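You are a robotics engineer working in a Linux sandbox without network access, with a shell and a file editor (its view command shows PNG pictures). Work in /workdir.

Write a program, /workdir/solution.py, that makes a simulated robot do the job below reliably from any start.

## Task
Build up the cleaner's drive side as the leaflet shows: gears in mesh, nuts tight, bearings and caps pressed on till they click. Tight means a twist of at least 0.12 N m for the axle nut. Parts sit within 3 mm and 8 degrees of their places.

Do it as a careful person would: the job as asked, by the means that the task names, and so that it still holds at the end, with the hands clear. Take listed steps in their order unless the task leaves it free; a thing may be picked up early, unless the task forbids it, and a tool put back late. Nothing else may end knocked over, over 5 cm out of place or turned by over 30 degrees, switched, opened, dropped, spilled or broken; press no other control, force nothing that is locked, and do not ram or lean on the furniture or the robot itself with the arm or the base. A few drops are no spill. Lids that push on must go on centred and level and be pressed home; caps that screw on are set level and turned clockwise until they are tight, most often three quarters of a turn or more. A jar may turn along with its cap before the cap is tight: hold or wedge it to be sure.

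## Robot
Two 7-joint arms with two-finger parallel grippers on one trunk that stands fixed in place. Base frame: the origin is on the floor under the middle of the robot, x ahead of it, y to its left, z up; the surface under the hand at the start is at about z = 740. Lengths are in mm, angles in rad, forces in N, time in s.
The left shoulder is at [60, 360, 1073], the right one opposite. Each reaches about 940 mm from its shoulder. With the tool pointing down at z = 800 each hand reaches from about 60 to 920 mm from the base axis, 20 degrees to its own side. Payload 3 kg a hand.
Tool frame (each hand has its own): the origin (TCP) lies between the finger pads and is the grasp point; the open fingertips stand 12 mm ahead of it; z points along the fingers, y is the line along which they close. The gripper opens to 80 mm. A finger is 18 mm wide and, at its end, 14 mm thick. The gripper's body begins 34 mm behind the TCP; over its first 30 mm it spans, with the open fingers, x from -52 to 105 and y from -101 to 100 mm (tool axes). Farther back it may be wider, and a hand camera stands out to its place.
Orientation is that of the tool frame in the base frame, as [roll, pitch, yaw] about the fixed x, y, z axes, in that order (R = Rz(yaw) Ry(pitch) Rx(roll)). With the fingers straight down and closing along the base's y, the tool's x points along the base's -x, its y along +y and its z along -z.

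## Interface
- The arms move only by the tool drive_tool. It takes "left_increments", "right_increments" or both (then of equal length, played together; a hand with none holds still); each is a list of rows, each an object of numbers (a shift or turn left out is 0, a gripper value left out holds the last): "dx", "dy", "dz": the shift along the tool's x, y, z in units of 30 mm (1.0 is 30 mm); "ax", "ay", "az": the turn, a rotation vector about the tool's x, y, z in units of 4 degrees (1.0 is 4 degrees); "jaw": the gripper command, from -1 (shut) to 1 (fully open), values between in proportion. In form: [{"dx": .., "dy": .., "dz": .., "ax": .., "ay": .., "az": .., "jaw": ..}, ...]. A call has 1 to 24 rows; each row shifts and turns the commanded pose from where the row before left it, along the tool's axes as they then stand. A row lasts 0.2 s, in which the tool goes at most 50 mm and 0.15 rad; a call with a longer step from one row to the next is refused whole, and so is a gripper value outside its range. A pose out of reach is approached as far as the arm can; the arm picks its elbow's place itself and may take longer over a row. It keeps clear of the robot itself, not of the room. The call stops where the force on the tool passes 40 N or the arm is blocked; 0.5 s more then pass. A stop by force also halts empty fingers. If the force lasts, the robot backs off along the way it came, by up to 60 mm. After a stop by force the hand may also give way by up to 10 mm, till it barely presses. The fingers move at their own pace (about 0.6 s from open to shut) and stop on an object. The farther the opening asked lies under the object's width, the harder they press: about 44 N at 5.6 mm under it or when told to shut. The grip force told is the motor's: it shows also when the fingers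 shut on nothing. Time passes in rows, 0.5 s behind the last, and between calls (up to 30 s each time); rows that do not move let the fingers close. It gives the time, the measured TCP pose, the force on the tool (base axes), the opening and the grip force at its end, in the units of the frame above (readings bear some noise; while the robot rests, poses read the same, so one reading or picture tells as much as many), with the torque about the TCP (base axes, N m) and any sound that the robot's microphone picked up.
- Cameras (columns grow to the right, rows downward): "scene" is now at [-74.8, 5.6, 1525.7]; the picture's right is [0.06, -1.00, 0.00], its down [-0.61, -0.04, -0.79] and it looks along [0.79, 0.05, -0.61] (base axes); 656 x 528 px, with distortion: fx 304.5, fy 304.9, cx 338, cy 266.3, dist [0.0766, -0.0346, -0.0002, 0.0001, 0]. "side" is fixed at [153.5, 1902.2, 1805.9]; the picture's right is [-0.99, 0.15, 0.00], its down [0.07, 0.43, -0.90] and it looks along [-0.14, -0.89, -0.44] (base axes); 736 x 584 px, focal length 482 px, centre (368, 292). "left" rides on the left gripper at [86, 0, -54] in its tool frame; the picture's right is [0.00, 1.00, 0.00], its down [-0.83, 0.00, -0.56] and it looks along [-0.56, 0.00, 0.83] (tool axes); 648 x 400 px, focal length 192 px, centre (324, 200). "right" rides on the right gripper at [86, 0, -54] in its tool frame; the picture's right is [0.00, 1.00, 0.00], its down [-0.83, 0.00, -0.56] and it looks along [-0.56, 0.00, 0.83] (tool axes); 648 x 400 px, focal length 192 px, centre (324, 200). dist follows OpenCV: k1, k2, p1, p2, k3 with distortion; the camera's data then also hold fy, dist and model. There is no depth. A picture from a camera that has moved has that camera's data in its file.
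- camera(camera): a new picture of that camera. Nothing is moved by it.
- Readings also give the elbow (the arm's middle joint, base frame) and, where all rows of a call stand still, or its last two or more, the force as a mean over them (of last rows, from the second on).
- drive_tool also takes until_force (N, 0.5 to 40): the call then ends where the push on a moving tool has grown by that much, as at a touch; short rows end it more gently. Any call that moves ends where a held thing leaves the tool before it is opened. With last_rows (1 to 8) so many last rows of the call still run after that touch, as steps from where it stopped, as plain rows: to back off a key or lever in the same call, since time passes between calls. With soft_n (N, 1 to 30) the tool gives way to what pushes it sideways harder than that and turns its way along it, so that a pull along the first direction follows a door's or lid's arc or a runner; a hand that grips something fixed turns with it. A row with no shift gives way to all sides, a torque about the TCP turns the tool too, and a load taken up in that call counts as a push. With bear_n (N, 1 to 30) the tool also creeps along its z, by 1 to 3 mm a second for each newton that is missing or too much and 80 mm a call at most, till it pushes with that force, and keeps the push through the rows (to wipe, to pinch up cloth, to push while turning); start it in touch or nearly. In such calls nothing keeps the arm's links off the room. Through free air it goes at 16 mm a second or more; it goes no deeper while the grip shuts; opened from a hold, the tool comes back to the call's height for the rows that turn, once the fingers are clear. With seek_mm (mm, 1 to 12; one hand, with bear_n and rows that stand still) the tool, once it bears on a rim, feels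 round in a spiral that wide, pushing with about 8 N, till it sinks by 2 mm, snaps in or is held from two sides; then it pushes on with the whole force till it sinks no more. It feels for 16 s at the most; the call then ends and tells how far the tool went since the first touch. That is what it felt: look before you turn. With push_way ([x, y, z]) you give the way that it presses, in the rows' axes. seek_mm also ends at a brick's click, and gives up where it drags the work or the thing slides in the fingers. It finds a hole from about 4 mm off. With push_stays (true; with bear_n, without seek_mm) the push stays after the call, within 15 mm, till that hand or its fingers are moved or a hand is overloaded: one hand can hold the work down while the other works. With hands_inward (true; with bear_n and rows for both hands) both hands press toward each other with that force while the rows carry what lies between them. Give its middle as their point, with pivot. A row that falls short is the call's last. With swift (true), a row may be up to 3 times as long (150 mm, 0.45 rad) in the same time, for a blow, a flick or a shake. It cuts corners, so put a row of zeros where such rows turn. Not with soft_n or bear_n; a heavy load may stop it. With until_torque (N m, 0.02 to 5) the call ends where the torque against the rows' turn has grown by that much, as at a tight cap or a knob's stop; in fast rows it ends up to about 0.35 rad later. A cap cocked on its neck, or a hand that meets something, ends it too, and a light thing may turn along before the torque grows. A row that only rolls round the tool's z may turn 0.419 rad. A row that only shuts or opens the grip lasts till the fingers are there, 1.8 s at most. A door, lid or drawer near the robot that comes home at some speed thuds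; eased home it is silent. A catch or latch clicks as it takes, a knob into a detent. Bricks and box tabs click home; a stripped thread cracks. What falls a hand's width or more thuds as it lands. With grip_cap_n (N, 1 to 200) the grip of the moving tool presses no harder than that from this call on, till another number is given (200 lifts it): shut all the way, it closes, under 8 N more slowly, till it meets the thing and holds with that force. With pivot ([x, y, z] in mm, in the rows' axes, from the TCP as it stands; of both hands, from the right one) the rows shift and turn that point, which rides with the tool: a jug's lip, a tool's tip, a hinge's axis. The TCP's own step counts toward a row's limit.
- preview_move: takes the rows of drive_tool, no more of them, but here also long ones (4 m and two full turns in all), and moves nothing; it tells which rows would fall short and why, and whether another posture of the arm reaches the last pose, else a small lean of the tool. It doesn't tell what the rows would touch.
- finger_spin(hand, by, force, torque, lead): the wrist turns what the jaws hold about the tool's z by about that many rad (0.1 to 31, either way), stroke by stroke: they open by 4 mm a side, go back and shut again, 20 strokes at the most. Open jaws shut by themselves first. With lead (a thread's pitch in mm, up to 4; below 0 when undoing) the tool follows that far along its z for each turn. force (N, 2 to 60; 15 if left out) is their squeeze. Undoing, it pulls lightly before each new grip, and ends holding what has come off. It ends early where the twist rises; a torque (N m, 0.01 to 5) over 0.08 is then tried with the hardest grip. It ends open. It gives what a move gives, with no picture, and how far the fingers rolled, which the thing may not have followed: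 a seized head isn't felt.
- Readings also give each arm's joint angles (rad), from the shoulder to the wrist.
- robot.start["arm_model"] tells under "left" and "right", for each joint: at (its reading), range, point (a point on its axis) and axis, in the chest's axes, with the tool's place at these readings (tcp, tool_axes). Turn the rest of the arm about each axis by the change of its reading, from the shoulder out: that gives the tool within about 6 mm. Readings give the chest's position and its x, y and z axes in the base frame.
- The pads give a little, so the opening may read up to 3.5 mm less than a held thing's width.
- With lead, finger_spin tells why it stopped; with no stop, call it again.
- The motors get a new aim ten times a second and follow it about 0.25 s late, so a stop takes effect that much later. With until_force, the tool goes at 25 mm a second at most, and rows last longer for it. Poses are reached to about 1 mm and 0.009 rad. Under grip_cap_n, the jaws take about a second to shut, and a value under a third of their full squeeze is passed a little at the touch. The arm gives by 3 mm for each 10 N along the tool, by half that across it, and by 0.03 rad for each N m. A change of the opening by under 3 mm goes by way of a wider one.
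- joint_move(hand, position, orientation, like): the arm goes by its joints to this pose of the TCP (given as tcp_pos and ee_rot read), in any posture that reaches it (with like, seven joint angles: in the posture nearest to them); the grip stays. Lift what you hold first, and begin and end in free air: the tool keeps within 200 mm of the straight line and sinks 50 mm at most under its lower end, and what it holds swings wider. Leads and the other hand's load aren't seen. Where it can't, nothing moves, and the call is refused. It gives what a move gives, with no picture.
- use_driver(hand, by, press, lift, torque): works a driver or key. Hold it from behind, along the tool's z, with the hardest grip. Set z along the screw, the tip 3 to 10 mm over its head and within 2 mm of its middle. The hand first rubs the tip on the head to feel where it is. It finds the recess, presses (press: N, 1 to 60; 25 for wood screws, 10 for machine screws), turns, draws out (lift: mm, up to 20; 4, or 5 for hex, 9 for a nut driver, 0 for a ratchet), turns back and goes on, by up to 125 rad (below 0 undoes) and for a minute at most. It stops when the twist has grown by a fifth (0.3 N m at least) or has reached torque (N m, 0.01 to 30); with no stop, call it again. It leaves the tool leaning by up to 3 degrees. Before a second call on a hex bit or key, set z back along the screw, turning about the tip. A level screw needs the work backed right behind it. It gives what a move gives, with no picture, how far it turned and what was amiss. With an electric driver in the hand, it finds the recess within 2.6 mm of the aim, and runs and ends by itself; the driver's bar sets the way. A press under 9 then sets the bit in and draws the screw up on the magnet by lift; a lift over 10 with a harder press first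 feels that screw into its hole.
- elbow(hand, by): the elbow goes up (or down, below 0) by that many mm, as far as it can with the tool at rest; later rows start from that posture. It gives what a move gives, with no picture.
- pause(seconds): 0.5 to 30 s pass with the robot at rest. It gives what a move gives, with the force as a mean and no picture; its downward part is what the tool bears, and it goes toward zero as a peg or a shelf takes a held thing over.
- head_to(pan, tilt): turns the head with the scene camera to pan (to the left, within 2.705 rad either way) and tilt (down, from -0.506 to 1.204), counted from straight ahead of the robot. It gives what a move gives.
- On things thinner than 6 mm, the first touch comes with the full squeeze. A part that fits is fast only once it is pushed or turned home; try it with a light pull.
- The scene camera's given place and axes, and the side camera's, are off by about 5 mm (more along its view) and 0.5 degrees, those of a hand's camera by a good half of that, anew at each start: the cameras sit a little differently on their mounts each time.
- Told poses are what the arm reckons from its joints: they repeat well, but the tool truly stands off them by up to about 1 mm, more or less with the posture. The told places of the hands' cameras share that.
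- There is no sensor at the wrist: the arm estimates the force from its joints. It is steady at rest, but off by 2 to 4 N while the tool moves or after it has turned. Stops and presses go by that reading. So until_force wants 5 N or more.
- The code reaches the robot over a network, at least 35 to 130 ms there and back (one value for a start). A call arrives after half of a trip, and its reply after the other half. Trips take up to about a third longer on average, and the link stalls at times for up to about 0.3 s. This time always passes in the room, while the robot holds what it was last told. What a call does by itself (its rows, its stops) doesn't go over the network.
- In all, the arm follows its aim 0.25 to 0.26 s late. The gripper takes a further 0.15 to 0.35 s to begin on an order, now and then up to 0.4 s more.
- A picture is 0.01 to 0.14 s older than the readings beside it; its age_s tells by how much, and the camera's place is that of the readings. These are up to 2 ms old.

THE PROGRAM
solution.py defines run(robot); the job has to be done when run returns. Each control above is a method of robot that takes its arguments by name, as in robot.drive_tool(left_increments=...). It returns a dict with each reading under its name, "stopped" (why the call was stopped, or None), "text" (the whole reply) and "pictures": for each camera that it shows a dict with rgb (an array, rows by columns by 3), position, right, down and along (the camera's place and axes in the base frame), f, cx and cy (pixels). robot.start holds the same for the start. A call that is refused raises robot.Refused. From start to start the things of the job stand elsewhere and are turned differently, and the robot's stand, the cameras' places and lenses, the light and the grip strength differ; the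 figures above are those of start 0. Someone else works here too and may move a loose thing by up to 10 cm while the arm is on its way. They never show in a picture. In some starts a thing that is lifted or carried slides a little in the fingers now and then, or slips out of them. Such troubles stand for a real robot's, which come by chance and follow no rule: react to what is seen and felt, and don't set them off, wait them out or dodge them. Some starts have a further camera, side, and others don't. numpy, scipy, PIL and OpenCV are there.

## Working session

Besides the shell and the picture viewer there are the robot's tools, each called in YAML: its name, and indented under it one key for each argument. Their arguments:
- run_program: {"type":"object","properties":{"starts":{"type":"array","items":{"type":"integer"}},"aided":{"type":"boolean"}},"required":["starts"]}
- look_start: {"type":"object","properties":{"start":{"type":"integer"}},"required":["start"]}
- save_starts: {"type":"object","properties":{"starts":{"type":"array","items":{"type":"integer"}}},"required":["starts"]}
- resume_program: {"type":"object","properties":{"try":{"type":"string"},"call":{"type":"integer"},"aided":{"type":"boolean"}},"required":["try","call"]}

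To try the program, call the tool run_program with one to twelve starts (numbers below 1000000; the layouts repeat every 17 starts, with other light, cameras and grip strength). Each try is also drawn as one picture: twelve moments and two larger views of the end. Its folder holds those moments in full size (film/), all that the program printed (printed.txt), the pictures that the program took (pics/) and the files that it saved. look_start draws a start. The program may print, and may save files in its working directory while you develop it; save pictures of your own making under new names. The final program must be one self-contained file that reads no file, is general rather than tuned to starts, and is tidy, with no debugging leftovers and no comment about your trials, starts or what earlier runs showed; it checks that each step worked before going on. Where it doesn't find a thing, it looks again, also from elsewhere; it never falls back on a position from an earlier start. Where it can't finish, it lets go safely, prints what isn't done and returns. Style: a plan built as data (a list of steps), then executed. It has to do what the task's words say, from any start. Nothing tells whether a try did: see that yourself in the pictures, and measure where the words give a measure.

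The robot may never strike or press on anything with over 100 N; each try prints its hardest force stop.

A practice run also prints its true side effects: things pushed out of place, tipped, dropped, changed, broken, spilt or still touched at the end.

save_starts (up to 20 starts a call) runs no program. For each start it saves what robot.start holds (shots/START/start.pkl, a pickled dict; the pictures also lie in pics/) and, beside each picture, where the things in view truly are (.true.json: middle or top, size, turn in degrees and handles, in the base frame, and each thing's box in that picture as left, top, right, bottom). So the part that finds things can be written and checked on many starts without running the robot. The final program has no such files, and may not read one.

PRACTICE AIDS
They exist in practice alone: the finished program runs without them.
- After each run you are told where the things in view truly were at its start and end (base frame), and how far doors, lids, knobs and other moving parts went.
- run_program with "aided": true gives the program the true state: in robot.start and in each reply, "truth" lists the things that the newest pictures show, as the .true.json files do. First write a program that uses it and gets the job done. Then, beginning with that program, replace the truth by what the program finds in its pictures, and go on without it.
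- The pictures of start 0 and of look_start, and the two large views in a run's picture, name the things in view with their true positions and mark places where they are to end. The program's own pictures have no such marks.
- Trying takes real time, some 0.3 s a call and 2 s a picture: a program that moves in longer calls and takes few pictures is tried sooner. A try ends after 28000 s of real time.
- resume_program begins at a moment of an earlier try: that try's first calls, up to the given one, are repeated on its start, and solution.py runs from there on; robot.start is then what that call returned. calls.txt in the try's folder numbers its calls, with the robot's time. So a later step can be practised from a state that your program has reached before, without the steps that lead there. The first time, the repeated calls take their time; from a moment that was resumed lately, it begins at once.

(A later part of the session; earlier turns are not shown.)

```bash
cd /workdir && cat src/c_vision.py
```

```text
# ------------------------------------------------------------------ pictures

FIELD = np.array([(470, -660), (1050, 660)])    # the corners of what the arms can reach of the table
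FIELD_CORE = grid(np.arange(600, 930, 5), np.arange(-420, 420, 5))


def camera_pose(picture):
    return rigid(picture['position'], np.array([picture[k] for k in ('right', 'down', 'along')]).T)


def sample(image, pixels, mode=cv2.INTER_LINEAR):
    return cv2.remap(image, pixels.astype(np.float32), None, mode)


def colours(tint):
    """For each colour, how surely a tint shows it."""
    red, yellow, light = np.moveaxis(tint, -1, 0)
    grey = ramp(red + yellow, -0.05, -0.2) * ramp(red, -0.42, -0.3) * ramp(yellow, -0.55, -0.42)
    return {
        'wood': ramp(abs(red), 0.16, 0.08) * ramp(abs(yellow - 0.02), 0.18, 0.1),
        'grey': grey,
        'white': grey * ramp(light, -0.3, -0.05),
        'brass': ramp(red, -0.3, -0.18) * ramp(red, 0.45, 0.3) * ramp(yellow + 0.5 * light.clip(0), 0.02, 0.2),
        'green': ramp(red, -0.2, -0.35) * ramp(yellow, -0.3, -0.15),
        'red': ramp(red - yellow, 0.2, 0.4) * ramp(red, 0.05, 0.2),
        'blue': ramp(red, -0.2, -0.32) * ramp(yellow, -0.33, -0.45),
    }


class View:
    """A hand camera's picture; its tint is its colour relative to the wood of the table."""

    def __init__(self, picture, told_mount, correction, opening, table):
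        self.told = camera_pose(picture)
        self.tool = self.told @ np.linalg.inv(told_mount)
        self.pose = self.told @ nudge(correction)
        self.f, self.centre = picture['f'], np.array([picture['cx'], picture['cy']]) - 0.5
        self.rgb = picture['rgb'].astype(np.float32)
        self.clear = np.ones(self.rgb.shape[:2], np.float32)
        self.hide(apply(self.tool, grid((-25, 25), (-105, 105), (-60, -32))))
        for side in (-1, 1):
            pad = grid((-11, 11), side * (opening / 2 + np.array([-1, 17])), (-8, 14))
            root = grid((-13, 13), side * (opening / 2 + np.array([2, 30])), (-36, -24))
            self.hide(apply(self.tool, np.vstack([pad, root])))
        log = np.log(self.rgb + 8)
        tint = np.dstack([log[..., 0] - log[..., 1], log[..., 1] - log[..., 2], log.mean(2)])
        pixels = self.project(at_height(FIELD_CORE, table))
        seen = sample(tint, pixels)[sample(self.clear, pixels) > 0.99]
        warm = seen[(seen[:, 0] > 0) & (seen[:, 0] < 0.35) & (seen[:, 1] < 0.6) & (seen[:, :2].sum(1) > 0.2)]
        self.tint = tint - np.median(warm if len(warm) else tint.reshape(-1, 3), 0)

    @property
    def eye(self):
        return self.pose[:3, 3]

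    def hide(self, body):
        """Marks what lies behind a convex body, given by points, as not to be seen."""
        pixels = self.project(body.reshape(-1, 3))
        cv2.fillConvexPoly(self.clear, cv2.convexHull(pixels.round().astype(np.int32)), 0)

    def without(self, bodies):
        view = copy.copy(self)
        view.clear = self.clear.copy()
        for body in bodies:
            view.hide(body)
        return view

    def project(self, points, pose=None):
        pose = self.pose if pose is None else pose
        local = (points - pose[:3, 3]) @ pose[:3, :3]
        return self.centre + self.f * local[..., :2] / np.maximum(local[..., 2:], 1)


# ------------------------------------------------------------------ fitting shapes to edges

@dataclass
class Edges:
    points: np.ndarray
    tangents: np.ndarray    # counter-clockwise round the thing, as the camera sees it
    blue: np.ndarray        # which of them have blue on their inside and none on their outside

    def moved(self, matrix):
        return Edges(apply(matrix, self.points), self.tangents @ matrix[:3, :3].T, self.blue)


def make_edges(points, tangents, blue=False):
    points = np.reshape(points, (-1, 3))
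    return Edges(points, np.reshape(tangents, (-1, 3)), np.full(len(points), blue))


def join_edges(pieces):
    return Edges(*(np.concatenate([getattr(p, key) for p in pieces]) for key in ('points', 'tangents', 'blue')))


def ring_edges(radius, z, centre=(0, 0), arc=(0, 2 * math.pi)):
    angles = np.linspace(*arc, max(12, round(min(radius, 20) * (arc[1] - arc[0]) / 2)), endpoint=False)
    return make_edges(at_height(centre + radius * unit(angles), z), at_height(unit(angles + math.pi / 2), 0))


def flank_edges(place, radius, foot, top, eye):
    """The two sides of an upright cylinder."""
    toward = eye[:2] - place
    bearing, aside = math.atan2(toward[1], toward[0]), math.acos(radius / max(length(toward), radius))
    rows = [(side, z) for side in (1, -1) for z in np.arange(foot + 2, top - 1, 3)]
    return make_edges([(*(place + radius * unit(bearing + side * aside)), z) for side, z in rows],
                      [(0, 0, -side) for side, z in rows])


def line_edges(a, b, z, trim, blue=False):
    along = (b - a) / length(b - a)
    steps = np.arange(trim, length(b - a) - trim + 0.1, 3)[:, None]
    return make_edges(at_height(a + steps * along, z), np.tile([*along, 0], (len(steps), 1)), blue)


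def sides(outline):
    return zip(outline, np.roll(outline, -1, 0))


def frame_edges(eye, covered=()):
    """The frame's silhouette against the table, and the studs at all places that aren't covered."""
    pieces = []
    for a, b in sides(FRAME_OUTLINE):
        outward = (b - a)[::-1] * (1, -1) / length(b - a)
        slant = (a - eye[:2]) @ outward / eye[2]
        if a[1] == b[1] and slant * (RIB_TOP - PLATE_TOP) > RIB_INSET:
            pieces.append(line_edges(a - RIB_INSET * outward, b - RIB_INSET * outward, RIB_TOP, 9, True))
        else:
            pieces.append(line_edges(a, b, PLATE_TOP if slant > 0 else PLATE_FOOT, 9, True))
    for place, radius, foot, top in STUDS:
        if place not in covered:
            pieces.append(ring_edges(radius, top, place))
            if length(eye[:2] - place) > 0.25 * eye[2]:
                pieces.append(flank_edges(np.array(place), radius, foot, top, eye))
    return join_edges(pieces)


def part_edges(name):
    kind = KINDS[name]
    pieces = [ring_edges(*ring) for ring in kind.rings]
    if name == 'cover':
        pieces += [line_edges(a, b, kind.face, 2) for a, b in sides(COVER_OUTLINE)]
        pieces += [line_edges(a, b, kind.height, 2) for a, b in sides(COVER_HANDLE)]
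        for side, out in ((1, 0), (-1, math.pi)):
            pieces += [ring_edges(COVER_EAR_RADIUS, kind.face, (side * COVER_EAR, 0), (out - 2.2, out + 2.2)),
                       ring_edges(COVER_HOLE_RADIUS, kind.face, (side * COVER_EAR, 0))]
    return join_edges(pieces)


def find_edges(view, pose, edges, reach):
    """Looks across each edge point for the edge: its pixel, its normal, whether seen and found."""
    pixels = view.project(edges.points, pose)
    along = view.project(edges.points + 0.1 * edges.tangents, pose) - pixels
    normals = along[:, ::-1] * (-1, 1) / (length(along)[:, None] + 1e-9)
    steps = np.arange(-reach - 2, reach + 2.01, 0.25)
    lines = pixels[:, None] + steps[:, None] * normals[:, None]
    slope = 4 * gaussian_filter1d(sample(view.rgb, lines, cv2.INTER_CUBIC), 2, axis=1, order=1)
    strength = np.where(edges.blue[:, None], slope[..., 0] - slope[..., 2], length(slope))
    peaks = (strength > np.roll(strength, 1, 1)) & (strength >= np.roll(strength, -1, 1)) & (abs(steps) <= reach)
    best = np.argmax(peaks * strength * np.exp(-0.5 * (steps / reach) ** 2), 1).clip(1, len(steps) - 2)
    before, peak, after = (strength[np.arange(len(best)), best + i] for i in (-1, 0, 1))
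    found = peaks[np.arange(len(best)), best] & (peak > np.where(edges.blue, 7, 4))
    offset = steps[best] + found * 0.125 * (before - after) / np.minimum(before - 2 * peak + after, -1e-6)
    seen = sample(view.clear, lines[:, ::4]).min(1) > 0.99
    return pixels + offset[:, None] * normals, normals, seen, seen & found


def fit(model, spread, reaches):
    """Moves a model onto the edges of the pictures, looking for them ever nearer by.

    model(values) lists (view, camera pose, edges); the values start at zero, and spread is how far
    each may be off.  Returns the values and the share of visible edge points that agree with them.
    """
    spread = np.array(spread, float)
    values = np.zeros(len(spread))
    for reach in reaches:
        marks = [find_edges(*entry, reach) for entry in model(values)]
        seen, found = (np.concatenate([mark[i] for mark in marks]) for i in (2, 3))

        def misses(trial):
            return np.concatenate([((view.project(edges.points, pose) - mark[0]) * mark[1]).sum(1)
                                   for (view, pose, edges), mark in zip(model(trial), marks)])[found]

        miss = misses(values)
        slopes = np.column_stack([(misses(values + step) - miss) * 1e4 for step in np.diag(spread) * 1e-4])
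        change = np.zeros(len(values))
        for _ in range(6):
            weights = 2 / (1 + ((miss + slopes @ change) / (reach / 2.5)) ** 2) ** 2
            change = np.linalg.solve(slopes.T @ (slopes * weights[:, None]) + np.eye(len(values)),
                                     -values / spread - slopes.T @ (weights * miss))
        values = values + change * spread
    return values, np.sum(abs(miss + slopes @ change) < 0.8) / max(seen.sum(), 12)


def fit_shape(view, edges, placement, spread, reaches):
    """Fits a rigid shape; returns its placement and how well it agrees."""
    values, agree = fit(lambda v: [(view, view.pose, edges.moved(placement @ nudge(v)))], spread, reaches)
    return placement @ nudge(values), agree


def eye_in(placement, view):
    return apply(np.linalg.inv(placement), view.eye)


def fit_camera(views, frame):
    """The camera's offset from its told place and the frame's placement, from views all round."""
    shapes = [frame_edges(eye_in(frame, view)) for view in views]

    def model(values):
        return [(view, view.told @ nudge(values[:6]), shape.moved(frame @ nudge(values[6:])))
                for view, shape in zip(views, shapes)]

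    values, agree = fit(model, (3, 3, 6, 0.01, 0.01, 0.01, 8, 8, 0.05, 0.001, 0.001, 0.05), (9, 6, 4, 2.5, 2, 2))
    return values[:6], frame @ nudge(values[6:]), agree


def fit_fingers(views):
    """How far the middle between the open fingers lies beside the told TCP, along their line."""
    views = [view.without([]) for view in views]
    for view in views:
        view.clear[:] = 1

    def model(values):
        pads = [make_edges([(x, values[0] + side * (40 + values[1]), z) for x, z in line], [along] * len(line))
                for side in (-1, 1) for line, along in (([(x, 12) for x in range(-6, 7, 2)], (1, 0, 0)),
                                                        ([(-9, z) for z in range(-6, 10, 2)], (0, 0, 1)))]
        return [(view, view.pose, join_edges(pads).moved(view.tool)) for view in views]

    print('  fingers', fit(model, (1.5, 2), (5, 3, 2))) #D
    return fit(model, (1.5, 2), (5, 3, 2))[0][0]


# ------------------------------------------------------------------ finding things on the table

@dataclass(eq=False)
class Part:
    name: str
    xy: np.ndarray
    yaw: float = 0.0
    score: float = 0.0

    def __post_init__(self):
        self.kind = KINDS.get(self.name)


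class TopView:
    """Pictures redrawn as seen from straight above, true to scale at one height."""

    def __init__(self, views, area, z, scale=1):
        self.scale = scale
        self.xy = grid(*(np.arange(low, high, scale) for low, high in np.transpose(area)))
        self.tint = np.zeros((*self.xy.shape[:2], 3), np.float32)
        self.quality = np.zeros(self.xy.shape[:2], np.float32)
        points = at_height(self.xy, z).astype(np.float32)
        for view in views:
            pixels = view.project(points, view.pose.astype(np.float32))
            steepness = (view.eye[2] - z) / length(points - view.eye.astype(np.float32))
            quality = steepness * (sample(view.clear, pixels) > 0.99)
            better = quality > self.quality
            self.tint[better], self.quality[better] = sample(view.tint, pixels)[better], quality[better]
        self.seen = self.quality > 0.55
        self.colours = colours(self.tint)
        smooth = cv2.GaussianBlur(self.tint, (0, 0), 0.6)
        gradient = np.gradient(smooth, axis=0) + 1j * np.gradient(smooth, axis=1)
        self.grain = (gradient ** 2).sum(2) / ((abs(gradient) ** 2).sum(2) + (0.06 * scale) ** 2)

    def offsets(self, radius):
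        steps = np.arange(-math.ceil(radius / self.scale), math.ceil(radius / self.scale) + 1) * self.scale
        return grid(steps, steps)

    def total(self, image, kernel):
        """The sum of the image under the kernel, set at each place in turn; what is unseen counts 0."""
        return cv2.filter2D((image * self.seen).astype(np.float32), -1, kernel.astype(np.float32),
                            borderType=cv2.BORDER_CONSTANT)

    def share(self, colour, zone):
        return self.total(self.colours[colour], zone / zone.sum())

    def looks(self, inner, outer, look):
        """How much the ring round each place has a colour, is plain or round, or has so many teeth."""
        offsets = self.offsets(outer + 1) @ (1, 1j)
        zone = ramp(abs(offsets), inner - 0.5, inner + 0.5) * ramp(abs(offsets), outer + 0.5, outer - 0.5)
        if look in self.colours:
            return self.share(look, zone)
        if look == 'plain':
            return self.total(1 - abs(self.grain) ** 2, zone / zone.sum())
        wave = zone / zone.sum() * np.exp(1j * (2 if look == 'round' else look) * np.angle(offsets))
        if look == 'round':
            return self.total(self.grain.real, wave.real) + self.total(self.grain.imag, wave.imag)
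        return np.tanh(length(np.dstack([self.total(self.tint[..., i], part) for i in range(3)
                                         for part in (wave.real, wave.imag)])) / 0.06)


def find_round(top, name):
    score = np.prod([top.looks(*zone).clip(0) for zone in KINDS[name].zones], 0) ** 0.5
    peaks = np.argwhere((score == maximum_filter(score, 15)) & (score > 0.15))
    return [Part(name, top.xy[i, j], 0.0, score[i, j]) for i, j in peaks]


def find_blue(top, name, outside, radius, turns):
    """The best match for a blue shape on wood; outside(points) is the distance from its outline."""
    best = Part(name, top.xy[0, 0])
    for yaw in np.linspace(0, math.pi, turns, endpoint=False):
        distance = outside(top.offsets(radius + 16) @ turn_z(yaw)[:2, :2])
        score = top.share('blue', distance < 0) * top.share('wood', (distance > 2) & (distance < 14))
        i, j = np.unravel_index(score.argmax(), score.shape)
        if score[i, j] > best.score:
            best = Part(name, top.xy[i, j], yaw, score[i, j])
    return best


def find_parts(views, area, table):
    """The parts that stand on the table within the area; where two kinds match, the better one."""
    tops = {face: TopView(views, area, table + face) for face in {kind.face for kind in KINDS.values()}}
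    found = [part for name, kind in KINDS.items() if kind.zones for part in find_round(tops[kind.face], name)]
    found.append(find_blue(TopView(views, area, table + KINDS['cover'].face, 2), 'cover', outside_cover, 54, 24))
    parts = []
    for part in sorted(found, key=lambda p: -p.score):
        if part.score > (0.6 if part.name in ('cover', 'large gear') else 0.4) and all(
                length(part.xy - other.xy) > part.kind.core + other.kind.core for other in parts):
            parts.append(part)
    return parts


def pattern_yaw(view, placement, radii, z, fold, look):
    """The yaw of a pattern that is repeated fold times round a part; look(tint) is high on it."""
    angles = np.linspace(0, 2 * math.pi, 360, endpoint=False)
    points = at_height(np.multiply.outer(np.linspace(*radii, 5), unit(angles)), z)
    pixels = view.project(apply(placement, points))
    seen = sample(view.clear, pixels) > 0.99
    values = look(sample(view.tint, pixels))
    wave = np.sum((values - np.sum(values * seen) / max(seen.sum(), 1)) * seen * np.exp(1j * fold * angles))
    print('   pattern', fold, round(math.degrees(wrap(yaw_of(placement) + np.angle(wave) / fold, 2 * math.pi / fold)), 1), round(abs(wave) / max(seen.sum(), 1), 3)) #D
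    return yaw_of(placement) + np.angle(wave) / fold


def pin_down(view, part, table):
    """Gives a part that was found its exact place and turn, from a view from close above."""
    kind = part.kind
    placement, agree = fit_shape(view, part_edges(part.name), standing(part.xy, table, part.yaw),
                                 (2, 2, 0.05, 0.001, 0.001, 0.1 if part.name == 'cover' else 1e-4), (4, 2.5, 2))
    print('  pinned', part.name, placement[:2, 3], placement[:2, 3] - part.xy, round(agree, 2)) #D
    part.xy, part.yaw = placement[:2, 3], yaw_of(placement)
    if part.name == 'wheel':
        part.yaw = pattern_yaw(view, placement, (24, 36), 31, 8, lambda tint: tint[..., 2])
    elif kind.teeth:
        colour = kind.zones[1][2]
        part.yaw = pattern_yaw(view, placement, (kind.radius - 4.5, kind.radius - 1.5), kind.face, kind.teeth,
                               lambda tint: colours(tint)[colour])
    if part.name == 'pinion':
        corner = pattern_yaw(view, placement, (4, 5.2), kind.face, 6, lambda tint: -tint[..., 2])
        part.yaw += math.pi / 6 * round((corner - part.yaw) / (math.pi / 6))
    return part
```

```bash
cd /workdir && cat src/e_place.py src/g_build.py
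```

```text
# ------------------------------------------------------------------ what is known of the table

ROOM = 12                   # a gap that is wide enough not to mind
BACK_LEAN = 0.2             # what stands behind the parts leans back at least this much


class Workplace:
    """The frame, the parts that lie loose and those that are fitted, and the room between them."""

    def __init__(self):
        self.table = TABLE_GUESS
        self.frame = None
        self.loose, self.fitted = [], []
        self.back = None        # (y, x) of the line behind which the table isn't free
        self.extent = None      # outline round all things as they first stood: surely on the table

    def on_frame(self, place):
        return apply(self.frame, np.array([*place, 0]))[:2]

    def in_frame(self, xy, frame=None):
        frame = self.frame if frame is None else frame
        return (xy - frame[:2, 3]) @ frame[:2, :2]

    def seat(self, step):
        return self.frame @ standing(step.place, step.seat, step.turn)

    def stand(self, part):
        return standing(part.xy, self.table, part.yaw)

    def fitted_bodies(self):
        return [apply(self.seat(step), KINDS[step.name].hull) for step in self.fitted]

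    def frame_corners(self):
        return apply(self.frame, at_height(FRAME_OUTLINE, 0))[:, :2]

    def mark_extent(self):
        points = np.vstack([self.frame_corners(), *(apply(self.stand(p), p.kind.hull)[:, :2] for p in self.loose)])
        self.extent = points[ConvexHull(points).vertices]

    def mark_back(self, top):
        """Behind where the table's wood can be seen, something else stands."""
        ys, xs = top.xy[0, :, 1], ((top.share('wood', np.ones((3, 15))) > 0.7) * top.xy[..., 0]).max(0) + top.scale
        for x, y, _, radius in self.cylinders():
            xs = np.where(abs(ys - y) < radius + 30, np.maximum(xs, x + radius + ROOM), xs)
        self.back = ys, xs

    def note(self, parts):
        """Takes parts that were just seen in place of those that were thought to be there."""
        parts = [p for p in parts if outside_frame(self.in_frame(p.xy)) > p.kind.core - 4]
        self.loose = parts + [old for old in self.loose
                              if all(length(old.xy - p.xy) > old.kind.core + p.kind.core for p in parts)]

    def cylinders(self, ignore=None):
        """Everything that stands up, as rows of (x, y, top, radius)."""
        rows = [(*self.on_frame(place), self.table + top, radius) for place, radius, _, top in STUDS]
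        things = [(self.stand(part), part.kind) for part in self.loose if part is not ignore]
        things += [(self.seat(step), KINDS[step.name]) for step in self.fitted]
        return np.vstack([rows, *(np.column_stack([apply(placement, kind.cylinders[:, :3]), kind.cylinders[:, 3]])
                                  for placement, kind in things)])

    def surroundings(self, points, cylinders):
        """For each point and obstacle: how far it is beside it, and how far over it."""
        middle = points[:, :2].mean(0)
        near = cylinders[length(cylinders[:, :2] - middle) - cylinders[:, 3]
                         < length(points[:, :2] - middle).max() + ROOM]
        uv = self.in_frame(points[:, :2])
        plate = self.table + np.where(abs(uv[:, 1]) > RIB_INSIDE, RIB_TOP, PLATE_TOP)
        beside = np.column_stack([cdist(points[:, :2], near[:, :2]) - near[:, 3], outside_frame(uv)])
        return beside, np.column_stack([points[:, 2:] - near[:, 2], points[:, 2] - plate])

    def crowding(self, pose, tool_points, cylinders):
        """A cost for how near a hand at this pose comes to things; infinite where it touches."""
        points = apply(tool_placement(pose), tool_points)
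        heights = points[:, 2] - self.table
        behind = np.interp(points[:, 1], *self.back) + BACK_LEAN * heights - points[:, 0]
        gaps = np.append(np.maximum(*self.surroundings(points, cylinders)).min(0), behind.min())
        return np.sum((ROOM - gaps).clip(0) ** 2) if min(gaps.min(), heights.min()) > 0.8 else math.inf

    def clear_height(self, poses, tool_points):
        """The lowest z at which a hand passes over everything on its way through the poses."""
        cylinders, lowest = self.cylinders(), []
        for pose in poses:
            points = apply(tool_placement(with_z(pose, 0)), tool_points)
            beside, over = self.surroundings(points, cylinders)
            lowest.append(max((-over * (beside < ROOM)).max(), self.table - points[:, 2].min()))
        return max(lowest) + ROOM

    def free_spots(self, part, keep_clear=None):
        """Places for the part on the table, and the room round it at each.

        keep_clear(spots) tells how far they are from a further area that is to stay free.
        """
        spots = grid(*(np.arange(low, high, 10) for low, high in FIELD.T)).reshape(-1, 2)
        spots = spots[outside_by(self.extent, spots) < -part.kind.radius]
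        cylinders = self.cylinders(part)
        gaps = [(cdist(spots, cylinders[:, :2]) - cylinders[:, 3]).min(1), outside_frame(self.in_frame(spots)),
                np.interp(spots[:, 1], *self.back) - spots[:, 0]]
        if keep_clear:
            gaps.append(keep_clear(spots))
        room = np.min(gaps, 0) - part.kind.radius
        return spots[room > ROOM + 4], room[room > ROOM + 4]

    def off_track(self, track, xy):
        """How far the points stay from the frame on its way through these placements."""
        return np.min([outside_frame(self.in_frame(xy, frame)) for frame in track], 0)

    def in_the_way(self, track):
        xy, radii = np.array([p.xy for p in self.loose]), np.array([p.kind.radius for p in self.loose])
        too_near = self.off_track(track, xy) < np.minimum(radii + ROOM, outside_frame(self.in_frame(xy)) - 2)
        return list(itertools.compress(self.loose, too_near))

    def track(self, shift, turn, steps=8):
        """The frame's placements while it is shifted and turned evenly."""
        return [standing(self.frame[:2, 3] + share * shift, self.table, yaw_of(self.frame) + share * turn)
                for share in np.linspace(0, 1, steps + 1)[1:]]


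# ------------------------------------------------------------------ fitting the parts

TRIES = 8


class Builder(Handler):
    """Fits the parts to the frame."""

    def assign(self, name):
        """For each step that is left of a kind: the hand and the part that serve it with the least work."""
        place = self.place
        steps = [step for step in PLAN if step.name == name and step not in place.fitted]
        parts = sorted((part for part in place.loose if part.name == name), key=lambda part: -part.score)[:len(steps)]
        steps = steps[:len(parts)]

        def work(step, part, hand):
            target = place.on_frame(step.place)
            return (length(part.xy - target) + 1000 * (hand.spare_reach(part.xy) < -8)
                    + 1000 * max(0, -8 - hand.spare_reach(target)) + max(0, 40 - hand.spare_reach(target)))

        options = [[(step, min(self.hands, key=lambda hand: work(step, part, hand)), part)
                    for step, part in zip(steps, order)] for order in itertools.permutations(parts)]
        return min(options, key=lambda option: sum(work(step, part, hand) for step, hand, part in option))

    def fetch_far_parts(self):
        for _ in PLAN:
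            far = [(part, hand) for name in KINDS for _, hand, part in self.assign(name)
                   if max(h.spare_reach(part.xy) for h in self.hands) < -8]
            if not far:
                return
            self.shift(*far[0])

    def take_for(self, step):
        """Gets a part for the step into the hand that is to fit it."""
        if not self.assign(step.name):
            self.take_stock(self.survey_views())
        for _ in range(6):
            if not self.assign(step.name):
                raise Trouble(f'no {step.name} is to be seen')
            _, hand, part = self.assign(step.name)[0]
            if self.best_grip(hand, part, True)[0] < math.inf:
                self.pick(hand, part, True)
                return hand
            self.shift(part, hand)
        raise Trouble(f'the {step.name} could not be brought within reach')

    def station_pose(self, hand, step):
        """The pose in which the hand lets go of its part."""
        place, fold = self.place, KINDS[step.name].fold
        target = place.on_frame(step.place)
        turn = yaw_of(place.seat(step)) - yaw_of(hand.tool @ hand.load.placement)
        yaws = hand.yaws(target, hand.pose[3] + turn, 2 * math.pi / (fold or 36))
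        poses = [hand.pose_with_load_at((*target, place.table + step.let_go), yaw) for yaw in yaws]
        cost, pose = self.best_pose(hand, poses, hand.width + 6, extra=lambda pose: self.poor_view(hand, pose))
        print('  station', step, cost, pose) #D
        if cost == math.inf:
            raise Trouble(f'there is no room to fit the {step}')
        return pose

    def aim(self, hand, step, view):
        """Where the step's pin stands, from the frame as a whole and then from the pin's own top."""
        place = self.place
        self.fit_frame(hand, view)
        pins = POSTS if step.name == 'cover' else [step.place]
        edges = join_edges([ring_edges(*max(((r, top) for p, r, foot, top in STUDS if p == pin), key=lambda s: s[1]), pin)
                            for pin in pins])
        frame, agree = fit_shape(view.without(hand.load_bodies()), edges, place.frame, (0.7, 0.7, 0.01, 1e-5, 1e-5, 1e-5), (2, 2))
        print('  pin', frame[:2, 3] - place.frame[:2, 3], round(agree, 2)) #D
        return place.on_frame(step.place)

    def check_load(self, hand, view):
        load = hand.load
        placement, agree = fit_shape(view, part_edges(load.part.name), hand.tool @ load.placement, (2, 2, 0.3, 0.001, 0.001, 0.02), (4, 2.5, 2))
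        print('  in hand', load.placement[:3, 3], (np.linalg.inv(hand.tool) @ placement)[:3, 3] - load.placement[:3, 3], round(agree, 2)) #D

    def mount(self, hand, step):
        place = self.place
        pose = self.station_pose(hand, step)
        target = self.aim(hand, step, self.look_at(hand, pose[:2], step.entry, pose[3]))
        pose = self.station_pose(hand, step)
        self.travel(hand, with_z(pose, pose[2] + step.entry - step.let_go + 5))
        view = hand.look()
        self.check_load(hand, view)
        self.aim(hand, step, view)
        hand.line_up(hand.load.placement[:3, 3], target)
        left = hand.lower(pose[2], 9)
        print('  left', left) #D
        if left > step.entry - step.let_go - 2.5:
            hand.drive([{}] * 3, bear_n=10, seek_mm=3)
            left = hand.lower(pose[2], 9)
            print('  left after seek', left) #D
        if left > 2 and KINDS[step.name].teeth:
            for turn in (1, -1, -1, 1):
                hand.follow(poses_between(hand.pose, hand.pose + (0, 0, 0, turn * 0.15, 0), 1, 0.03), bear_n=5)
                left = hand.position[2] - pose[2]
                print('  left after twist', left) #D
                if left < 6:
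                    break
            left = hand.lower(pose[2], 9)
        if left > 2.5 and not step.finish:
            raise Trouble(f'the {step.name} does not go onto its place')
        if step.finish == 'tighten':
            self.tighten(hand, step)
        else:
            hand.release(6)
        top = place.table + step.let_go + KINDS[step.name].height
        if step.finish == 'press':
            hand.move(with_z(hand.pose, top + TIP + max(left, 0) + 4))
            hand.jaw(13 if step.name == 'bearing' else 0)
            hand.lower(top + TIP - 12, 7, 2)
            print('  press from', hand.position[2] - TIP - place.table) #D
            hand.drive([{}] * 8, bear_n=30)
            print('  pressed', hand.position[2] - TIP - place.table) #D
        hand.move(with_z(hand.pose, max(top, place.table + step.entry) + TIP + 12))
        hand.jaw(60)
        view = hand.look()
        seat = place.seat(step)
        placement, agree = fit_shape(view, part_edges(step.name), seat, (0.3, 0.3, 4, 0.001, 0.001, 0.001), (6, 4, 2.5, 2))
        print('  seated', placement[:3, 3] - seat[:3, 3], round(agree, 2)) #D
        place.fitted.append(step)

    def tighten(self, hand, step):
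        hand.lower(hand.position[2] - 2, 6, 1)
        hand.load = None
        start = hand.position[2]
        for _ in range(4):
            reply = hand.read(hand.robot.finger_spin(hand=hand.side, by=31, force=15, torque=0.2, lead=1.25))
            print('  spin', hand.position[2] - self.place.table, hand.width, extra(reply)) #D
            hand.settle()
            if reply['stopped'] or hand.position[2] - start < -7.5 or _ == 2:
                break

    def recover(self):
        """Gets the hands free and clear after something went wrong."""
        lost = False
        for hand in self.hands:
            if hand.load and hand.width < hand.load.width - 4:
                hand.load, lost = None, True
            if hand.load:
                hand.move(with_z(hand.pose, max(hand.pose[2], self.place.table + 130)), 15)
                self.put_down(hand, hand)
            elif hand.pose[2] < self.place.table + CRUISE:
                hand.release()
                hand.move(with_z(hand.pose, self.place.table + CRUISE), 15)
        if lost:
            self.take_stock(self.survey_views())

    def do(self, step):
        self.mount(self.take_for(step), step)

    def attempt(self, action, *args):
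        """Carries an action out, anew after each trouble; tells whether it got done."""
        for tries in range(TRIES):
            try:
                mark(self, action, args) #D
                if tries:
                    self.recover()
                action(*args)
                return True
            except Trouble as trouble:
                print(f'{trouble}: trying again')
        return False


def run(robot):
    builder = Builder(robot)
    for hand in builder.hands:
        builder.park(hand)
    if all(builder.attempt(action) for action in (builder.get_bearings, builder.bring_frame, builder.fetch_far_parts)):
        for step in PLAN:
            if not builder.attempt(builder.do, step):
                break
    builder.recover()
    for hand in builder.hands:
        builder.park(hand)
    left = [str(step) for step in PLAN if step not in builder.place.fitted]
    print('Not done: ' + '; '.join(left) if left else 'The drive side is built up.')
```

```bash
cd /workdir && cat src/f_handling.py; cat dev/load.py dev/log.sh dev/plan.py
```

```text
# ------------------------------------------------------------------ looking, fetching and making room

SURVEY_SPOTS = (560, 400), (790, 400), (770, 120), (560, 120)   # of the left hand; the right one's mirror them
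SURVEY_HEIGHT, SURVEY_PITCH = 190, -0.42
LOOK_ASIDE, LOOK_OVER = 55, 90      # where the TCP is when the camera looks down on a point
PITCHES = np.radians([0, 8, -8, 16, -16, 24, -24, -30, -35, -40, -44, -48])
FINGER_ROOM = 11                    # how much wider than a part the fingers open to take it


class Handler:
    """Finds the things on the table and moves them about."""

    def __init__(self, robot):
        self.hands = Hand(robot, 'left'), Hand(robot, 'right')
        self.place = Workplace()

    # -------- moving through free air

    def travel(self, hand, goal, jaw=None):
        """Goes up as far as need be, over to the goal and straight down to it."""
        for other in self.hands:
            if other is not hand:
                self.park(other)
        self.fly(hand, goal, jaw)

    def fly(self, hand, goal, jaw=None):
        limit = max(EASY_STRETCH, hand.stretch(hand.pose), hand.stretch(goal))
        z = 0
        if self.place.frame is not None:
            way = [hand.within_reach(pose, limit) for pose in poses_between(hand.pose, goal, 10, 0.06)]
            z = self.place.clear_height([hand.pose, *way], np.vstack([hand.points(), hand.points(jaw)]))
        up, over = with_z(hand.pose, max(z, hand.pose[2])), with_z(goal, max(z, goal[2]))
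        across = [hand.within_reach(pose, limit) for pose in poses_between(up, over, 35)]
        hand.go([*poses_between(hand.pose, up, 30), up, *across, over, *poses_between(over, goal, 25)], jaw)

    def park(self, hand):
        if length(hand.pose - hand.rest) > 5:
            self.fly(hand, hand.rest)

    def best_pose(self, hand, poses, opening, ignore=None, extra=lambda pose: 0):
        """The pose with the most room and the least strain, after its cost."""
        points, cylinders = hand_points(opening), self.place.cylinders(ignore)
        options = [(self.place.crowding(pose, points, cylinders) + extra(pose) + 200 * abs(pose[4])
                    + 10 * max(0, hand.stretch(pose) - EASY_STRETCH) + 3 * abs(pose[3] - hand.pose[3]), pose)
                   for pose in poses if hand.reaches(pose, FULL_STRETCH)]
        return min(options, key=lambda option: option[0], default=(math.inf, None))

    # -------- looking

    def look_pose(self, xy, height, yaw):
        return np.array([*(xy + LOOK_ASIDE * unit(yaw)), self.place.table + height + LOOK_OVER, yaw, 0])

    def poor_view(self, hand, pose):
        """A cost for a pose from whose yaw the camera can't be brought over its place."""
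        return max(0, -hand.spare_reach(pose[:2] + LOOK_ASIDE * unit(pose[3])))

    def look_at(self, hand, xy, height, yaw):
        self.travel(hand, hand.within_reach(self.look_pose(xy, height, yaw)))
        return hand.look()

    def survey_views(self):
        views = {}
        for hand in self.hands:
            views[hand] = []
            for x, y in SURVEY_SPOTS:
                xy = x, hand.sign * y
                yaw = hand.heading(xy) - hand.sign * math.pi
                self.travel(hand, np.array([*xy, self.place.table + SURVEY_HEIGHT, yaw, SURVEY_PITCH]), 80)
                views[hand].append(hand.look())
        return views

    def take_stock(self, views):
        """Lists the loose parts anew from views of the whole table."""
        place = self.place
        views = [view.without(place.fitted_bodies()) for own in views.values() for view in own]
        place.loose = []
        place.note(find_parts(views, FIELD, place.table))
        place.mark_back(TopView(views, FIELD, place.table, 4))
        print('  stock', [(p.name, *p.xy.round().tolist(), round(float(p.score), 2)) for p in place.loose]) #D

    def get_bearings(self):
        """Finds the frame, the table's height, the cameras' true places and the parts."""
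        place = self.place
        views = self.survey_views()
        frame = find_blue(TopView(sum(views.values(), []), FIELD, place.table + PLATE_TOP, 4), 'frame', outside_frame, 185, 60)
        if frame.score < 0.5:
            raise Trouble('the frame is not to be seen')
        place.frame = standing(frame.xy, place.table, frame.yaw)
        self.take_stock(views)
        place.mark_extent()
        place.table = place.frame[2, 3] = np.mean([self.touch_table(hand) for hand in self.hands])
        for hand in self.hands:
            hand.table = place.table
            self.calibrate(hand, views[hand])
        self.take_stock(views)
        place.mark_extent()

    def touch_table(self, hand):
        probe = Part('cap', hand.position[:2])
        spots, room = self.place.free_spots(probe)
        spot = spots[np.argmax(np.minimum(room, 50) + 0.01 * np.minimum(hand.spare_reach(spots), 120)
                               - 100 * (hand.spare_reach(spots) < 30))]
        poses = [np.array([*spot, self.place.table + TIP + 2, yaw, 0]) for yaw in hand.yaws(spot)]
        cost, pose = self.best_pose(hand, poses, 0)
        if cost == math.inf:
            raise Trouble('there is no room to touch the table')
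        self.travel(hand, with_z(pose, pose[2] + 20), 0)
        hand.lower(pose[2] - 30, 7, 2)
        height = hand.position[2] - TIP_AT_TOUCH
        print('  table', hand.side, height) #D
        hand.rise(30)
        return height

    def calibrate(self, hand, survey):
        """Looks at the frame from all round to learn its place, the camera's and the fingers'."""
        place, views = self.place, survey[2:]
        near_first = sorted(ROLLER_PINS, key=lambda pin: -hand.spare_reach(place.on_frame(pin)))
        for share, turn, height in ((0.8, 1, 40), (0.1, 0.55, 70), (0.6, 0, 70), (0.2, -0.45, 40), (0, 1, 30)):
            xy = place.on_frame(np.multiply(near_first[0], share))
            self.travel(hand, hand.within_reach(self.look_pose(xy, height, hand.heading(xy) - hand.sign * turn * math.pi)), 80)
            views.append(hand.look())
        fits = [fit_camera(views, place.frame @ standing((0, 0), 0, turn)) for turn in (0, math.pi)]
        correction, frame, agree = max(fits, key=lambda result: result[2])
        print('  calibrated', hand.side, [round(f[2], 2) for f in fits], correction[:3], np.degrees(correction[3:]), frame[:3, 3], math.degrees(yaw_of(frame))) #D
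        if agree < 0.6:
            raise Trouble('the frame was not made out')
        hand.correction, place.frame = correction, standing(frame[:2, 3], place.table, yaw_of(frame))
        for view in survey + views:
            view.pose = view.told @ nudge(correction)
        hand.middle[1] = fit_fingers(views)

    def fit_frame(self, hand, view, spread=6):
        """Corrects the frame's place from a view."""
        place = self.place
        view = view.without(place.fitted_bodies() + hand.load_bodies())
        edges = frame_edges(eye_in(place.frame, view), {step.place for step in place.fitted})
        frame, agree = fit_shape(view, edges, place.frame, (spread, spread, 0.3, 0.001, 0.001, spread / 120),
                                 (12, 8, 5, 3, 2, 2))
        print('  frame', frame[:3, 3], round(math.degrees(yaw_of(frame)), 2), 'moved', frame[:2, 3] - place.frame[:2, 3], round(agree, 2)) #D
        if agree < 0.5:
            raise Trouble('the frame is not where it was')
        place.frame = standing(frame[:2, 3], place.table, yaw_of(frame))

    def examine(self, hand, part, yaw):
        """Looks at a part from close by; returns it with its exact place and turn."""
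        place = self.place
        view = self.look_at(hand, part.xy, part.kind.face, yaw).without(place.fitted_bodies())
        place.loose.remove(part)
        found = find_parts([view], part.xy + np.array([(-130, -130), (130, 130)]), place.table)
        place.note([new for new in found if all(length(new.xy - old.xy) > 10 for old in place.loose)])
        same = [new for new in place.loose if new.name == part.name and length(new.xy - part.xy) < 25]
        print('  seen', [(p.name, *p.xy.round().tolist(), round(float(p.score), 2)) for p in found]) #D
        if not same:
            raise Trouble(f'the {part.name} is not where it was')
        return pin_down(view, same[0], place.table)

    # -------- taking and putting down

    def grip_poses(self, hand, part, exact):
        """Poses in which the fingers can shut on a part; exact ones are upright and fit its teeth."""
        kind = part.kind
        if exact and part.name == 'cover':
            yaws = hand.yaws(part.xy, part.yaw, math.pi)
        elif exact and kind.teeth and part.name != 'wheel':
            yaws = hand.yaws(part.xy, part.yaw + math.pi / kind.teeth, 2 * math.pi / kind.teeth)
        else:
            yaws = hand.yaws(part.xy, part.yaw)
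        return [hand.centred(np.array([*(part.xy - 3 * math.sin(pitch) * unit(yaw)),
                                       self.place.table + kind.grip_low + tip_depth(pitch), yaw, pitch]))
                for pitch in PITCHES[:1 if exact else None] for yaw in yaws]

    def best_grip(self, hand, part, exact):
        def extra(pose):
            askew = abs(wrap(pose[3] - part.yaw, math.pi / 2)) if part.name == 'cover' else 0
            return self.poor_view(hand, pose) + 200 * askew

        return self.best_pose(hand, self.grip_poses(hand, part, exact), opening_for(part, exact), part, extra)

    def pick(self, hand, part, exact):
        place = self.place
        cost, pose = self.best_grip(hand, part, exact)
        if cost < math.inf:
            part = self.examine(hand, part, pose[3])
            cost, pose = self.best_grip(hand, part, exact)
        print('  pick', part.name, hand.side, part.xy, round(math.degrees(part.yaw), 1), 'cost', cost) #D
        if cost == math.inf:
            raise Trouble(f'there is no room to take the {part.name}')
        over = part.kind.height - part.kind.grip_low + 6
        self.travel(hand, with_z(pose, pose[2] + over), opening_for(part, exact))
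        if hand.lower(pose[2], 10, 4) > 2:
            raise Trouble(f'the fingers met something on their way to the {part.name}')
        hand.jaw(0)
        if not part.kind.grip_width - 3.5 < hand.width < opening_for(part, exact) - FINGER_ROOM + 3:
            raise Trouble(f'the fingers did not get hold of the {part.name}')
        placement = np.linalg.inv(hand.tool) @ place.stand(part)
        print('  gripped', placement[:3, 3], hand.width) #D
        placement[1, 3] = hand.middle[1]
        hand.load = Load(part, placement, hand.width, pose[4])
        place.loose.remove(part)
        hand.rise(over)

    def put_down(self, hand, taker, keep_clear=None):
        """Sets what the hand holds on a free spot that the taker reaches with upright fingers."""
        place, part = self.place, hand.load.part
        spots, room = place.free_spots(part, keep_clear)
        costs = (length(spots - hand.position[:2]) + 10 * (35 - room).clip(0) + 50 * (20 - taker.spare_reach(spots)).clip(0)
                 + 50 * (-hand.spare_reach(spots)).clip(0))
        options = [(cost + extra, pose) for extra, spot in zip(np.sort(costs)[:60:3], spots[np.argsort(costs)][:60:3])
                   for cost, pose in [self.best_pose(hand, [hand.pose_with_load_at((*spot, place.table), yaw)
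                                                            for yaw in hand.yaws(spot, hand.pose[3], math.pi / 9)],
                                                     hand.width + 8)]]
        cost, pose = min(options, key=lambda option: option[0], default=(math.inf, None))
        if cost == math.inf:
            raise Trouble(f'there is no room to put the {part.name} down')
        self.travel(hand, with_z(pose, pose[2] + 10))
        hand.lower(pose[2] - 0.5, 7, 2)
        placement = hand.tool @ hand.load.placement
        place.loose.append(Part(part.name, placement[:2, 3], yaw_of(placement), part.score))
        hand.release()
        hand.rise(part.kind.height - part.kind.grip_low + 8)

    def able_hand(self, part):
        """The hand that can best take a part in some way, if one can."""
        costs = {hand: self.best_grip(hand, part, False)[0] - 0.1 * hand.spare_reach(part.xy) for hand in self.hands}
        return min((hand for hand in costs if costs[hand] < math.inf), key=costs.get, default=None)

    def shift(self, part, taker=None, keep_clear=None):
        """Moves a part to where the taker can get it, or just out of the way; or else what hems it in."""
        hand = self.able_hand(part)
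        if hand:
            self.pick(hand, part, False)
            self.put_down(hand, taker or hand, keep_clear)
            return
        others = sorted((p for p in self.place.loose if p is not part), key=lambda p: length(p.xy - part.xy) - p.kind.radius)
        others = [other for other in others[:4] if self.able_hand(other)]
        if not others:
            raise Trouble(f'there is no room to take the {part.name}')
        other = next((other for other in others if self.frees(other, part)), others[0])
        self.shift(other, keep_clear=lambda spots: np.minimum(length(spots - part.xy) - 100,
                                                              keep_clear(spots) if keep_clear else math.inf))

    def frees(self, other, part):
        """Whether the part could be taken if the other one were gone."""
        self.place.loose.remove(other)
        hand = self.able_hand(part)
        self.place.loose.append(other)
        return hand is not None

    # -------- bringing the frame within reach

    def frame_spare(self, frame):
        """How much reach is left at the frame's hardest place."""
        spots = apply(frame, at_height(np.array([step.place for step in PLAN], float), 0))[:, :2]
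        return np.max([hand.spare_reach(spots) for hand in self.hands], 0).min()

    def frame_goal(self):
        """The shift and turn that bring all the frame within reach with the least work."""
        place, options = self.place, []
        for x, y, turn in grid(np.arange(-200, 41, 10), np.arange(-160, 161, 20), np.radians(np.arange(-90, 91, 10))).reshape(-1, 3):
            shift = np.array([x, y])
            end = place.track(shift, turn, 1)[0]
            if self.frame_spare(end) > 8 and outside_by(place.extent, apply(end, at_height(FRAME_OUTLINE, 0))[:, :2]).max() < 10:
                options.append((length(shift) + 200 * abs(turn), shift, turn))
        if not options:
            raise Trouble('there is no place for the frame within reach')
        options = sorted(options, key=lambda option: option[0])[:300]
        return min(options, key=lambda o: o[0] + 50 * len(place.in_the_way(place.track(*o[1:]))))[1:]

    def bring_frame(self):
        place = self.place
        if self.frame_spare(place.frame) > 0:
            return
        shift, turn = self.frame_goal()
        goal = place.track(shift, turn)[-1]
        print('  frame goal', shift, math.degrees(turn), [p.name for p in place.in_the_way(place.track(shift, turn))]) #D
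        for _ in range(25):
            track = place.track(goal[:2, 3] - place.frame[:2, 3], wrap(yaw_of(goal) - yaw_of(place.frame)))
            if self.frame_spare(place.frame) > 0:
                return
            if in_the_way := place.in_the_way(track):
                self.shift(in_the_way[0], keep_clear=lambda spots: place.off_track(track, spots))
            else:
                self.slide_frame(goal)
        raise Trouble('the frame could not be brought within reach')

    def frame_holds(self, hand, shift, turn):
        """The ways to slide the frame, as (cost, width, poses): by a post and a pin, or less surely by a post."""
        place = self.place
        loose = place.cylinders()[len(STUDS):]
        for post, pin in itertools.product(POSTS, (SMALL_PIN, LARGE_PIN, None)):
            centre, width = place.on_frame(post), 2 * POST_RADIUS
            if pin:
                span = place.on_frame(pin) - centre
                width = POST_RADIUS + length(span) + PIN_RADIUS
                centre += (width / 2 - POST_RADIUS) * span / length(span)
                yaws = hand.yaws(centre, math.atan2(span[0], -span[1]), math.pi)
                share = 1 / max(1, abs(turn) / 0.8)
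                track = place.track(share * shift, share * turn)
            else:
                yaws, track = hand.yaws(centre), place.track(shift / max(1, length(shift) / 40), 0)
            motions = [frame @ np.linalg.inv(place.frame) for frame in track]

            def carried(pose, motion):
                return np.array([*apply(motion, pose[:3]), pose[3] + yaw_of(motion), pose[4]])

            poses = [hand.centred(np.array([*centre, place.table + BOSS_TOP + 2.5 + tip_depth(pitch), yaw, pitch]))
                     for pitch in PITCHES[:9] for yaw in yaws]
            points = hand_points(width + FINGER_ROOM)
            cost, pose = self.best_pose(hand, [pose for pose in poses if hand.reaches(carried(pose, motions[-1]))],
                                        width + FINGER_ROOM,
                                        extra=lambda pose: place.crowding(carried(pose, motions[-1]), points, loose))
            if cost < math.inf:
                yield cost + (0 if pin else 1000), hand, width, [pose, *(carried(pose, motion) for motion in motions)]

    def slide_frame(self, goal):
        """Takes hold of the frame and slides it a stretch toward the goal."""
        place = self.place

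        def best_hold(hands):
            shift, turn = goal[:2, 3] - place.frame[:2, 3], wrap(yaw_of(goal) - yaw_of(place.frame))
            holds = [hold for hand in hands for hold in self.frame_holds(hand, shift, turn)]
            print('  holds', [(round(h[0]), h[1].side, round(h[2]), np.degrees(h[3][0][3:]).round().tolist()) for h in holds], shift, math.degrees(turn)) #D
            if not holds:
                raise Trouble('there is no room to take hold of the frame')
            return min(holds, key=lambda hold: hold[0])[1:]

        hand, width, poses = best_hold(self.hands)
        self.fit_frame(hand, self.look_at(hand, poses[0][:2], 60, poses[0][3]))
        hand, width, poses = best_hold([hand])
        self.travel(hand, with_z(poses[0], poses[0][2] + 36), width + FINGER_ROOM)
        if hand.lower(poses[0][2], 10, 4) > 2:
            raise Trouble('the fingers met something on their way to the frame')
        hand.jaw(0)
        if abs(hand.width - width) > 4:
            raise Trouble('the fingers did not get hold of the frame')
        before = hand.tool
        hand.follow([pose for a, b in zip(poses, poses[1:]) for pose in poses_between(a, b, 7, 0.035)])
        frame = hand.tool @ np.linalg.inv(before) @ place.frame
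        place.frame = standing(frame[:2, 3], place.table, yaw_of(frame))
        hand.release(FINGER_ROOM)
        hand.rise(45)
        self.find_frame_near(hand, self.look_at(hand, hand.pose[:2], 70, hand.pose[3]))

    def find_frame_near(self, hand, view):
        """Finds the frame in a view when it may be well off where it was thought to be."""
        place = self.place
        top = TopView([view], place.frame[:2, 3] + np.array([(-300, -300), (300, 300)]), place.table + PLATE_TOP, 4)
        found = find_blue(top, 'frame', outside_frame, 185, 90)
        print('  frame thought', place.frame[:2, 3], math.degrees(yaw_of(place.frame)), 'rough', found.xy, math.degrees(found.yaw), found.score) #D
        if found.score > 0.3:
            yaw = yaw_of(place.frame)
            place.frame = standing(found.xy, place.table, yaw + wrap(found.yaw - yaw, math.pi))
        self.fit_frame(hand, view)


def opening_for(part, exact):
    across = 35 if part.name == 'cover' and not exact else part.kind.grip_width
    return across + FINGER_ROOM


import glob,pickle,time,sys,os
_src=''.join(open(f).read() for f in sorted(glob.glob('/workdir/src/*.py')))
exec(compile(_src,'solution','exec'))
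np.set_printoptions(suppress=True,linewidth=200,precision=2)
NAMES={'white pinion':'pinion','large idler gear':'large gear','small idler gear':'small gear','axle spacer':'spacer','drive wheel':'wheel','bumper roller':'roller','gear cover':'cover','sealed bearing':'bearing','axle nut':'nut','push cap':'cap','cleaner side frame':'frame'}
def mount_of(start,side):
    st=pickle.load(open(f'/workdir/shots/{start%17}/start.pkl','rb'))
    T=rigid(st[side+'_tcp_pos'],Rotation.from_euler('xyz',st[side+'_ee_rot']).as_matrix())
    return np.linalg.inv(T)@camera_pose(st['pictures'][side])
def surveys():
    for f in sorted(glob.glob('/workdir/runs/01[01]*/survey.pkl')):
        s=int(f.split('start')[1].split('/')[0]);P,T=pickle.load(open(f,'rb'))
        yield s,P,T

def load_run(run):
    d=glob.glob(f'/workdir/runs/{run}*')[0]
    M=pickle.load(open(d+'/pics.pkl','rb'))
    F=[f for f in sorted(glob.glob(d+'/pics/*.png'),key=lambda f:int(os.path.basename(f).split('_')[0])) if not os.path.basename(f).startswith('000')]
    assert len(F)>=len(M),(len(F),len(M))
    for m,f in zip(M,F): m['file']=f
    return M
def view_of(m,corr=None):
    p=dict(m); p['rgb']=cv2.imread(m['file'])[...,::-1]
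    return View(p,m['mount'],m['corr'] if corr is None else corr,m['w'],m['table'])
def overlay(v,edges,scale=3,centre=None,half=60,col=(255,0,0)):
    im=cv2.resize(v.rgb.astype(np.uint8),None,fx=scale,fy=scale,interpolation=cv2.INTER_CUBIC)
    for e in edges:
        for q in v.project(e.points): cv2.circle(im,tuple(np.round((q+.5)*scale-.5).astype(int).tolist()),1,col,-1)
    if centre is not None:
        c=(v.project(np.array(centre))*scale).astype(int);h=half*scale
        im=cv2.copyMakeBorder(im,h,h,h,h,0)[c[1]:c[1]+2*h,c[0]:c[0]+2*h]
    return im
def sheet(ims,n,name='pics/a.png'):
    ims=list(ims);ims+=[ims[0]*0]*(-len(ims)%n)
    cv2.imwrite('/workdir/'+name,np.vstack([np.hstack(ims[i:i+n]) for i in range(0,len(ims),n)])[...,::-1])
#!/bin/bash
# log.sh run start [width]
f=runs/$1_start$2/log.txt; [ -f $f ] || f=runs/$1_start$2/printed.txt
grep -vE "^    [lr] [0-9.]+ .* w [0-9.]+ *$|^  pic |^  seen|^  lined|^  holds|^  stock" $f | sed -E 's/ +/ /g; s/([0-9]\.[0-9]{2})[0-9]+/\1/g; s/stopped in row ([0-9]+) \((left|right) hand\): the force on the tool changed.*got/TOUCH\1/' | cut -c1-${3:-200}
# offline planning test on truth layouts
exec(open('/workdir/dev/load.py').read())
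import json
def extra(*a): return ''
def builder_for(s):
    st=pickle.load(open(f'/workdir/shots/{s}/start.pkl','rb'))
    class R: start=st
    b=Builder(R);T={}
    for f in glob.glob(f'/workdir/shots/{s}/pics/*.true.json'):
        for t in json.load(open(f))['things']: T[(t['name'],tuple(t['centre']))]=t
    for t in T.values():
        n=NAMES[t['name']];y=math.radians(t['yaw'])
        if n=='frame': b.place.frame=standing(t['centre'][:2],740,y)
        else: b.place.loose.append(Part(n,np.array(t['centre'][:2]),y+(math.pi/2 if n=='cover' else 0),1))
    b.place.back=(np.array([-700,700.]),np.array([1000,1000.]));b.place.mark_extent()
    return b
if __name__=='__main__':
  for s in range(17):
    b=builder_for(s);t0=time.time();P=b.place
    shift,turn=b.frame_goal()
    W=P.in_the_way(P.track(shift,turn))
    holds=[h for hand in b.hands for h in b.frame_holds(hand,shift,turn)]
    print(s,P.frame[:2,3],round(b.frame_spare(P.frame)),shift,round(math.degrees(turn)),[p.name for p in W],sorted((round(h[0]),round(h[2]),round(math.degrees(h[3][0][4]))) for h in holds)[:3],end=' ')
    P.frame=P.track(shift,turn)[-1];P.loose=[p for p in P.loose if p not in W]
    print('stuck',[(p.name,p.xy) for p in P.loose if not b.able_hand(p)],round(time.time()-t0,1))
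```

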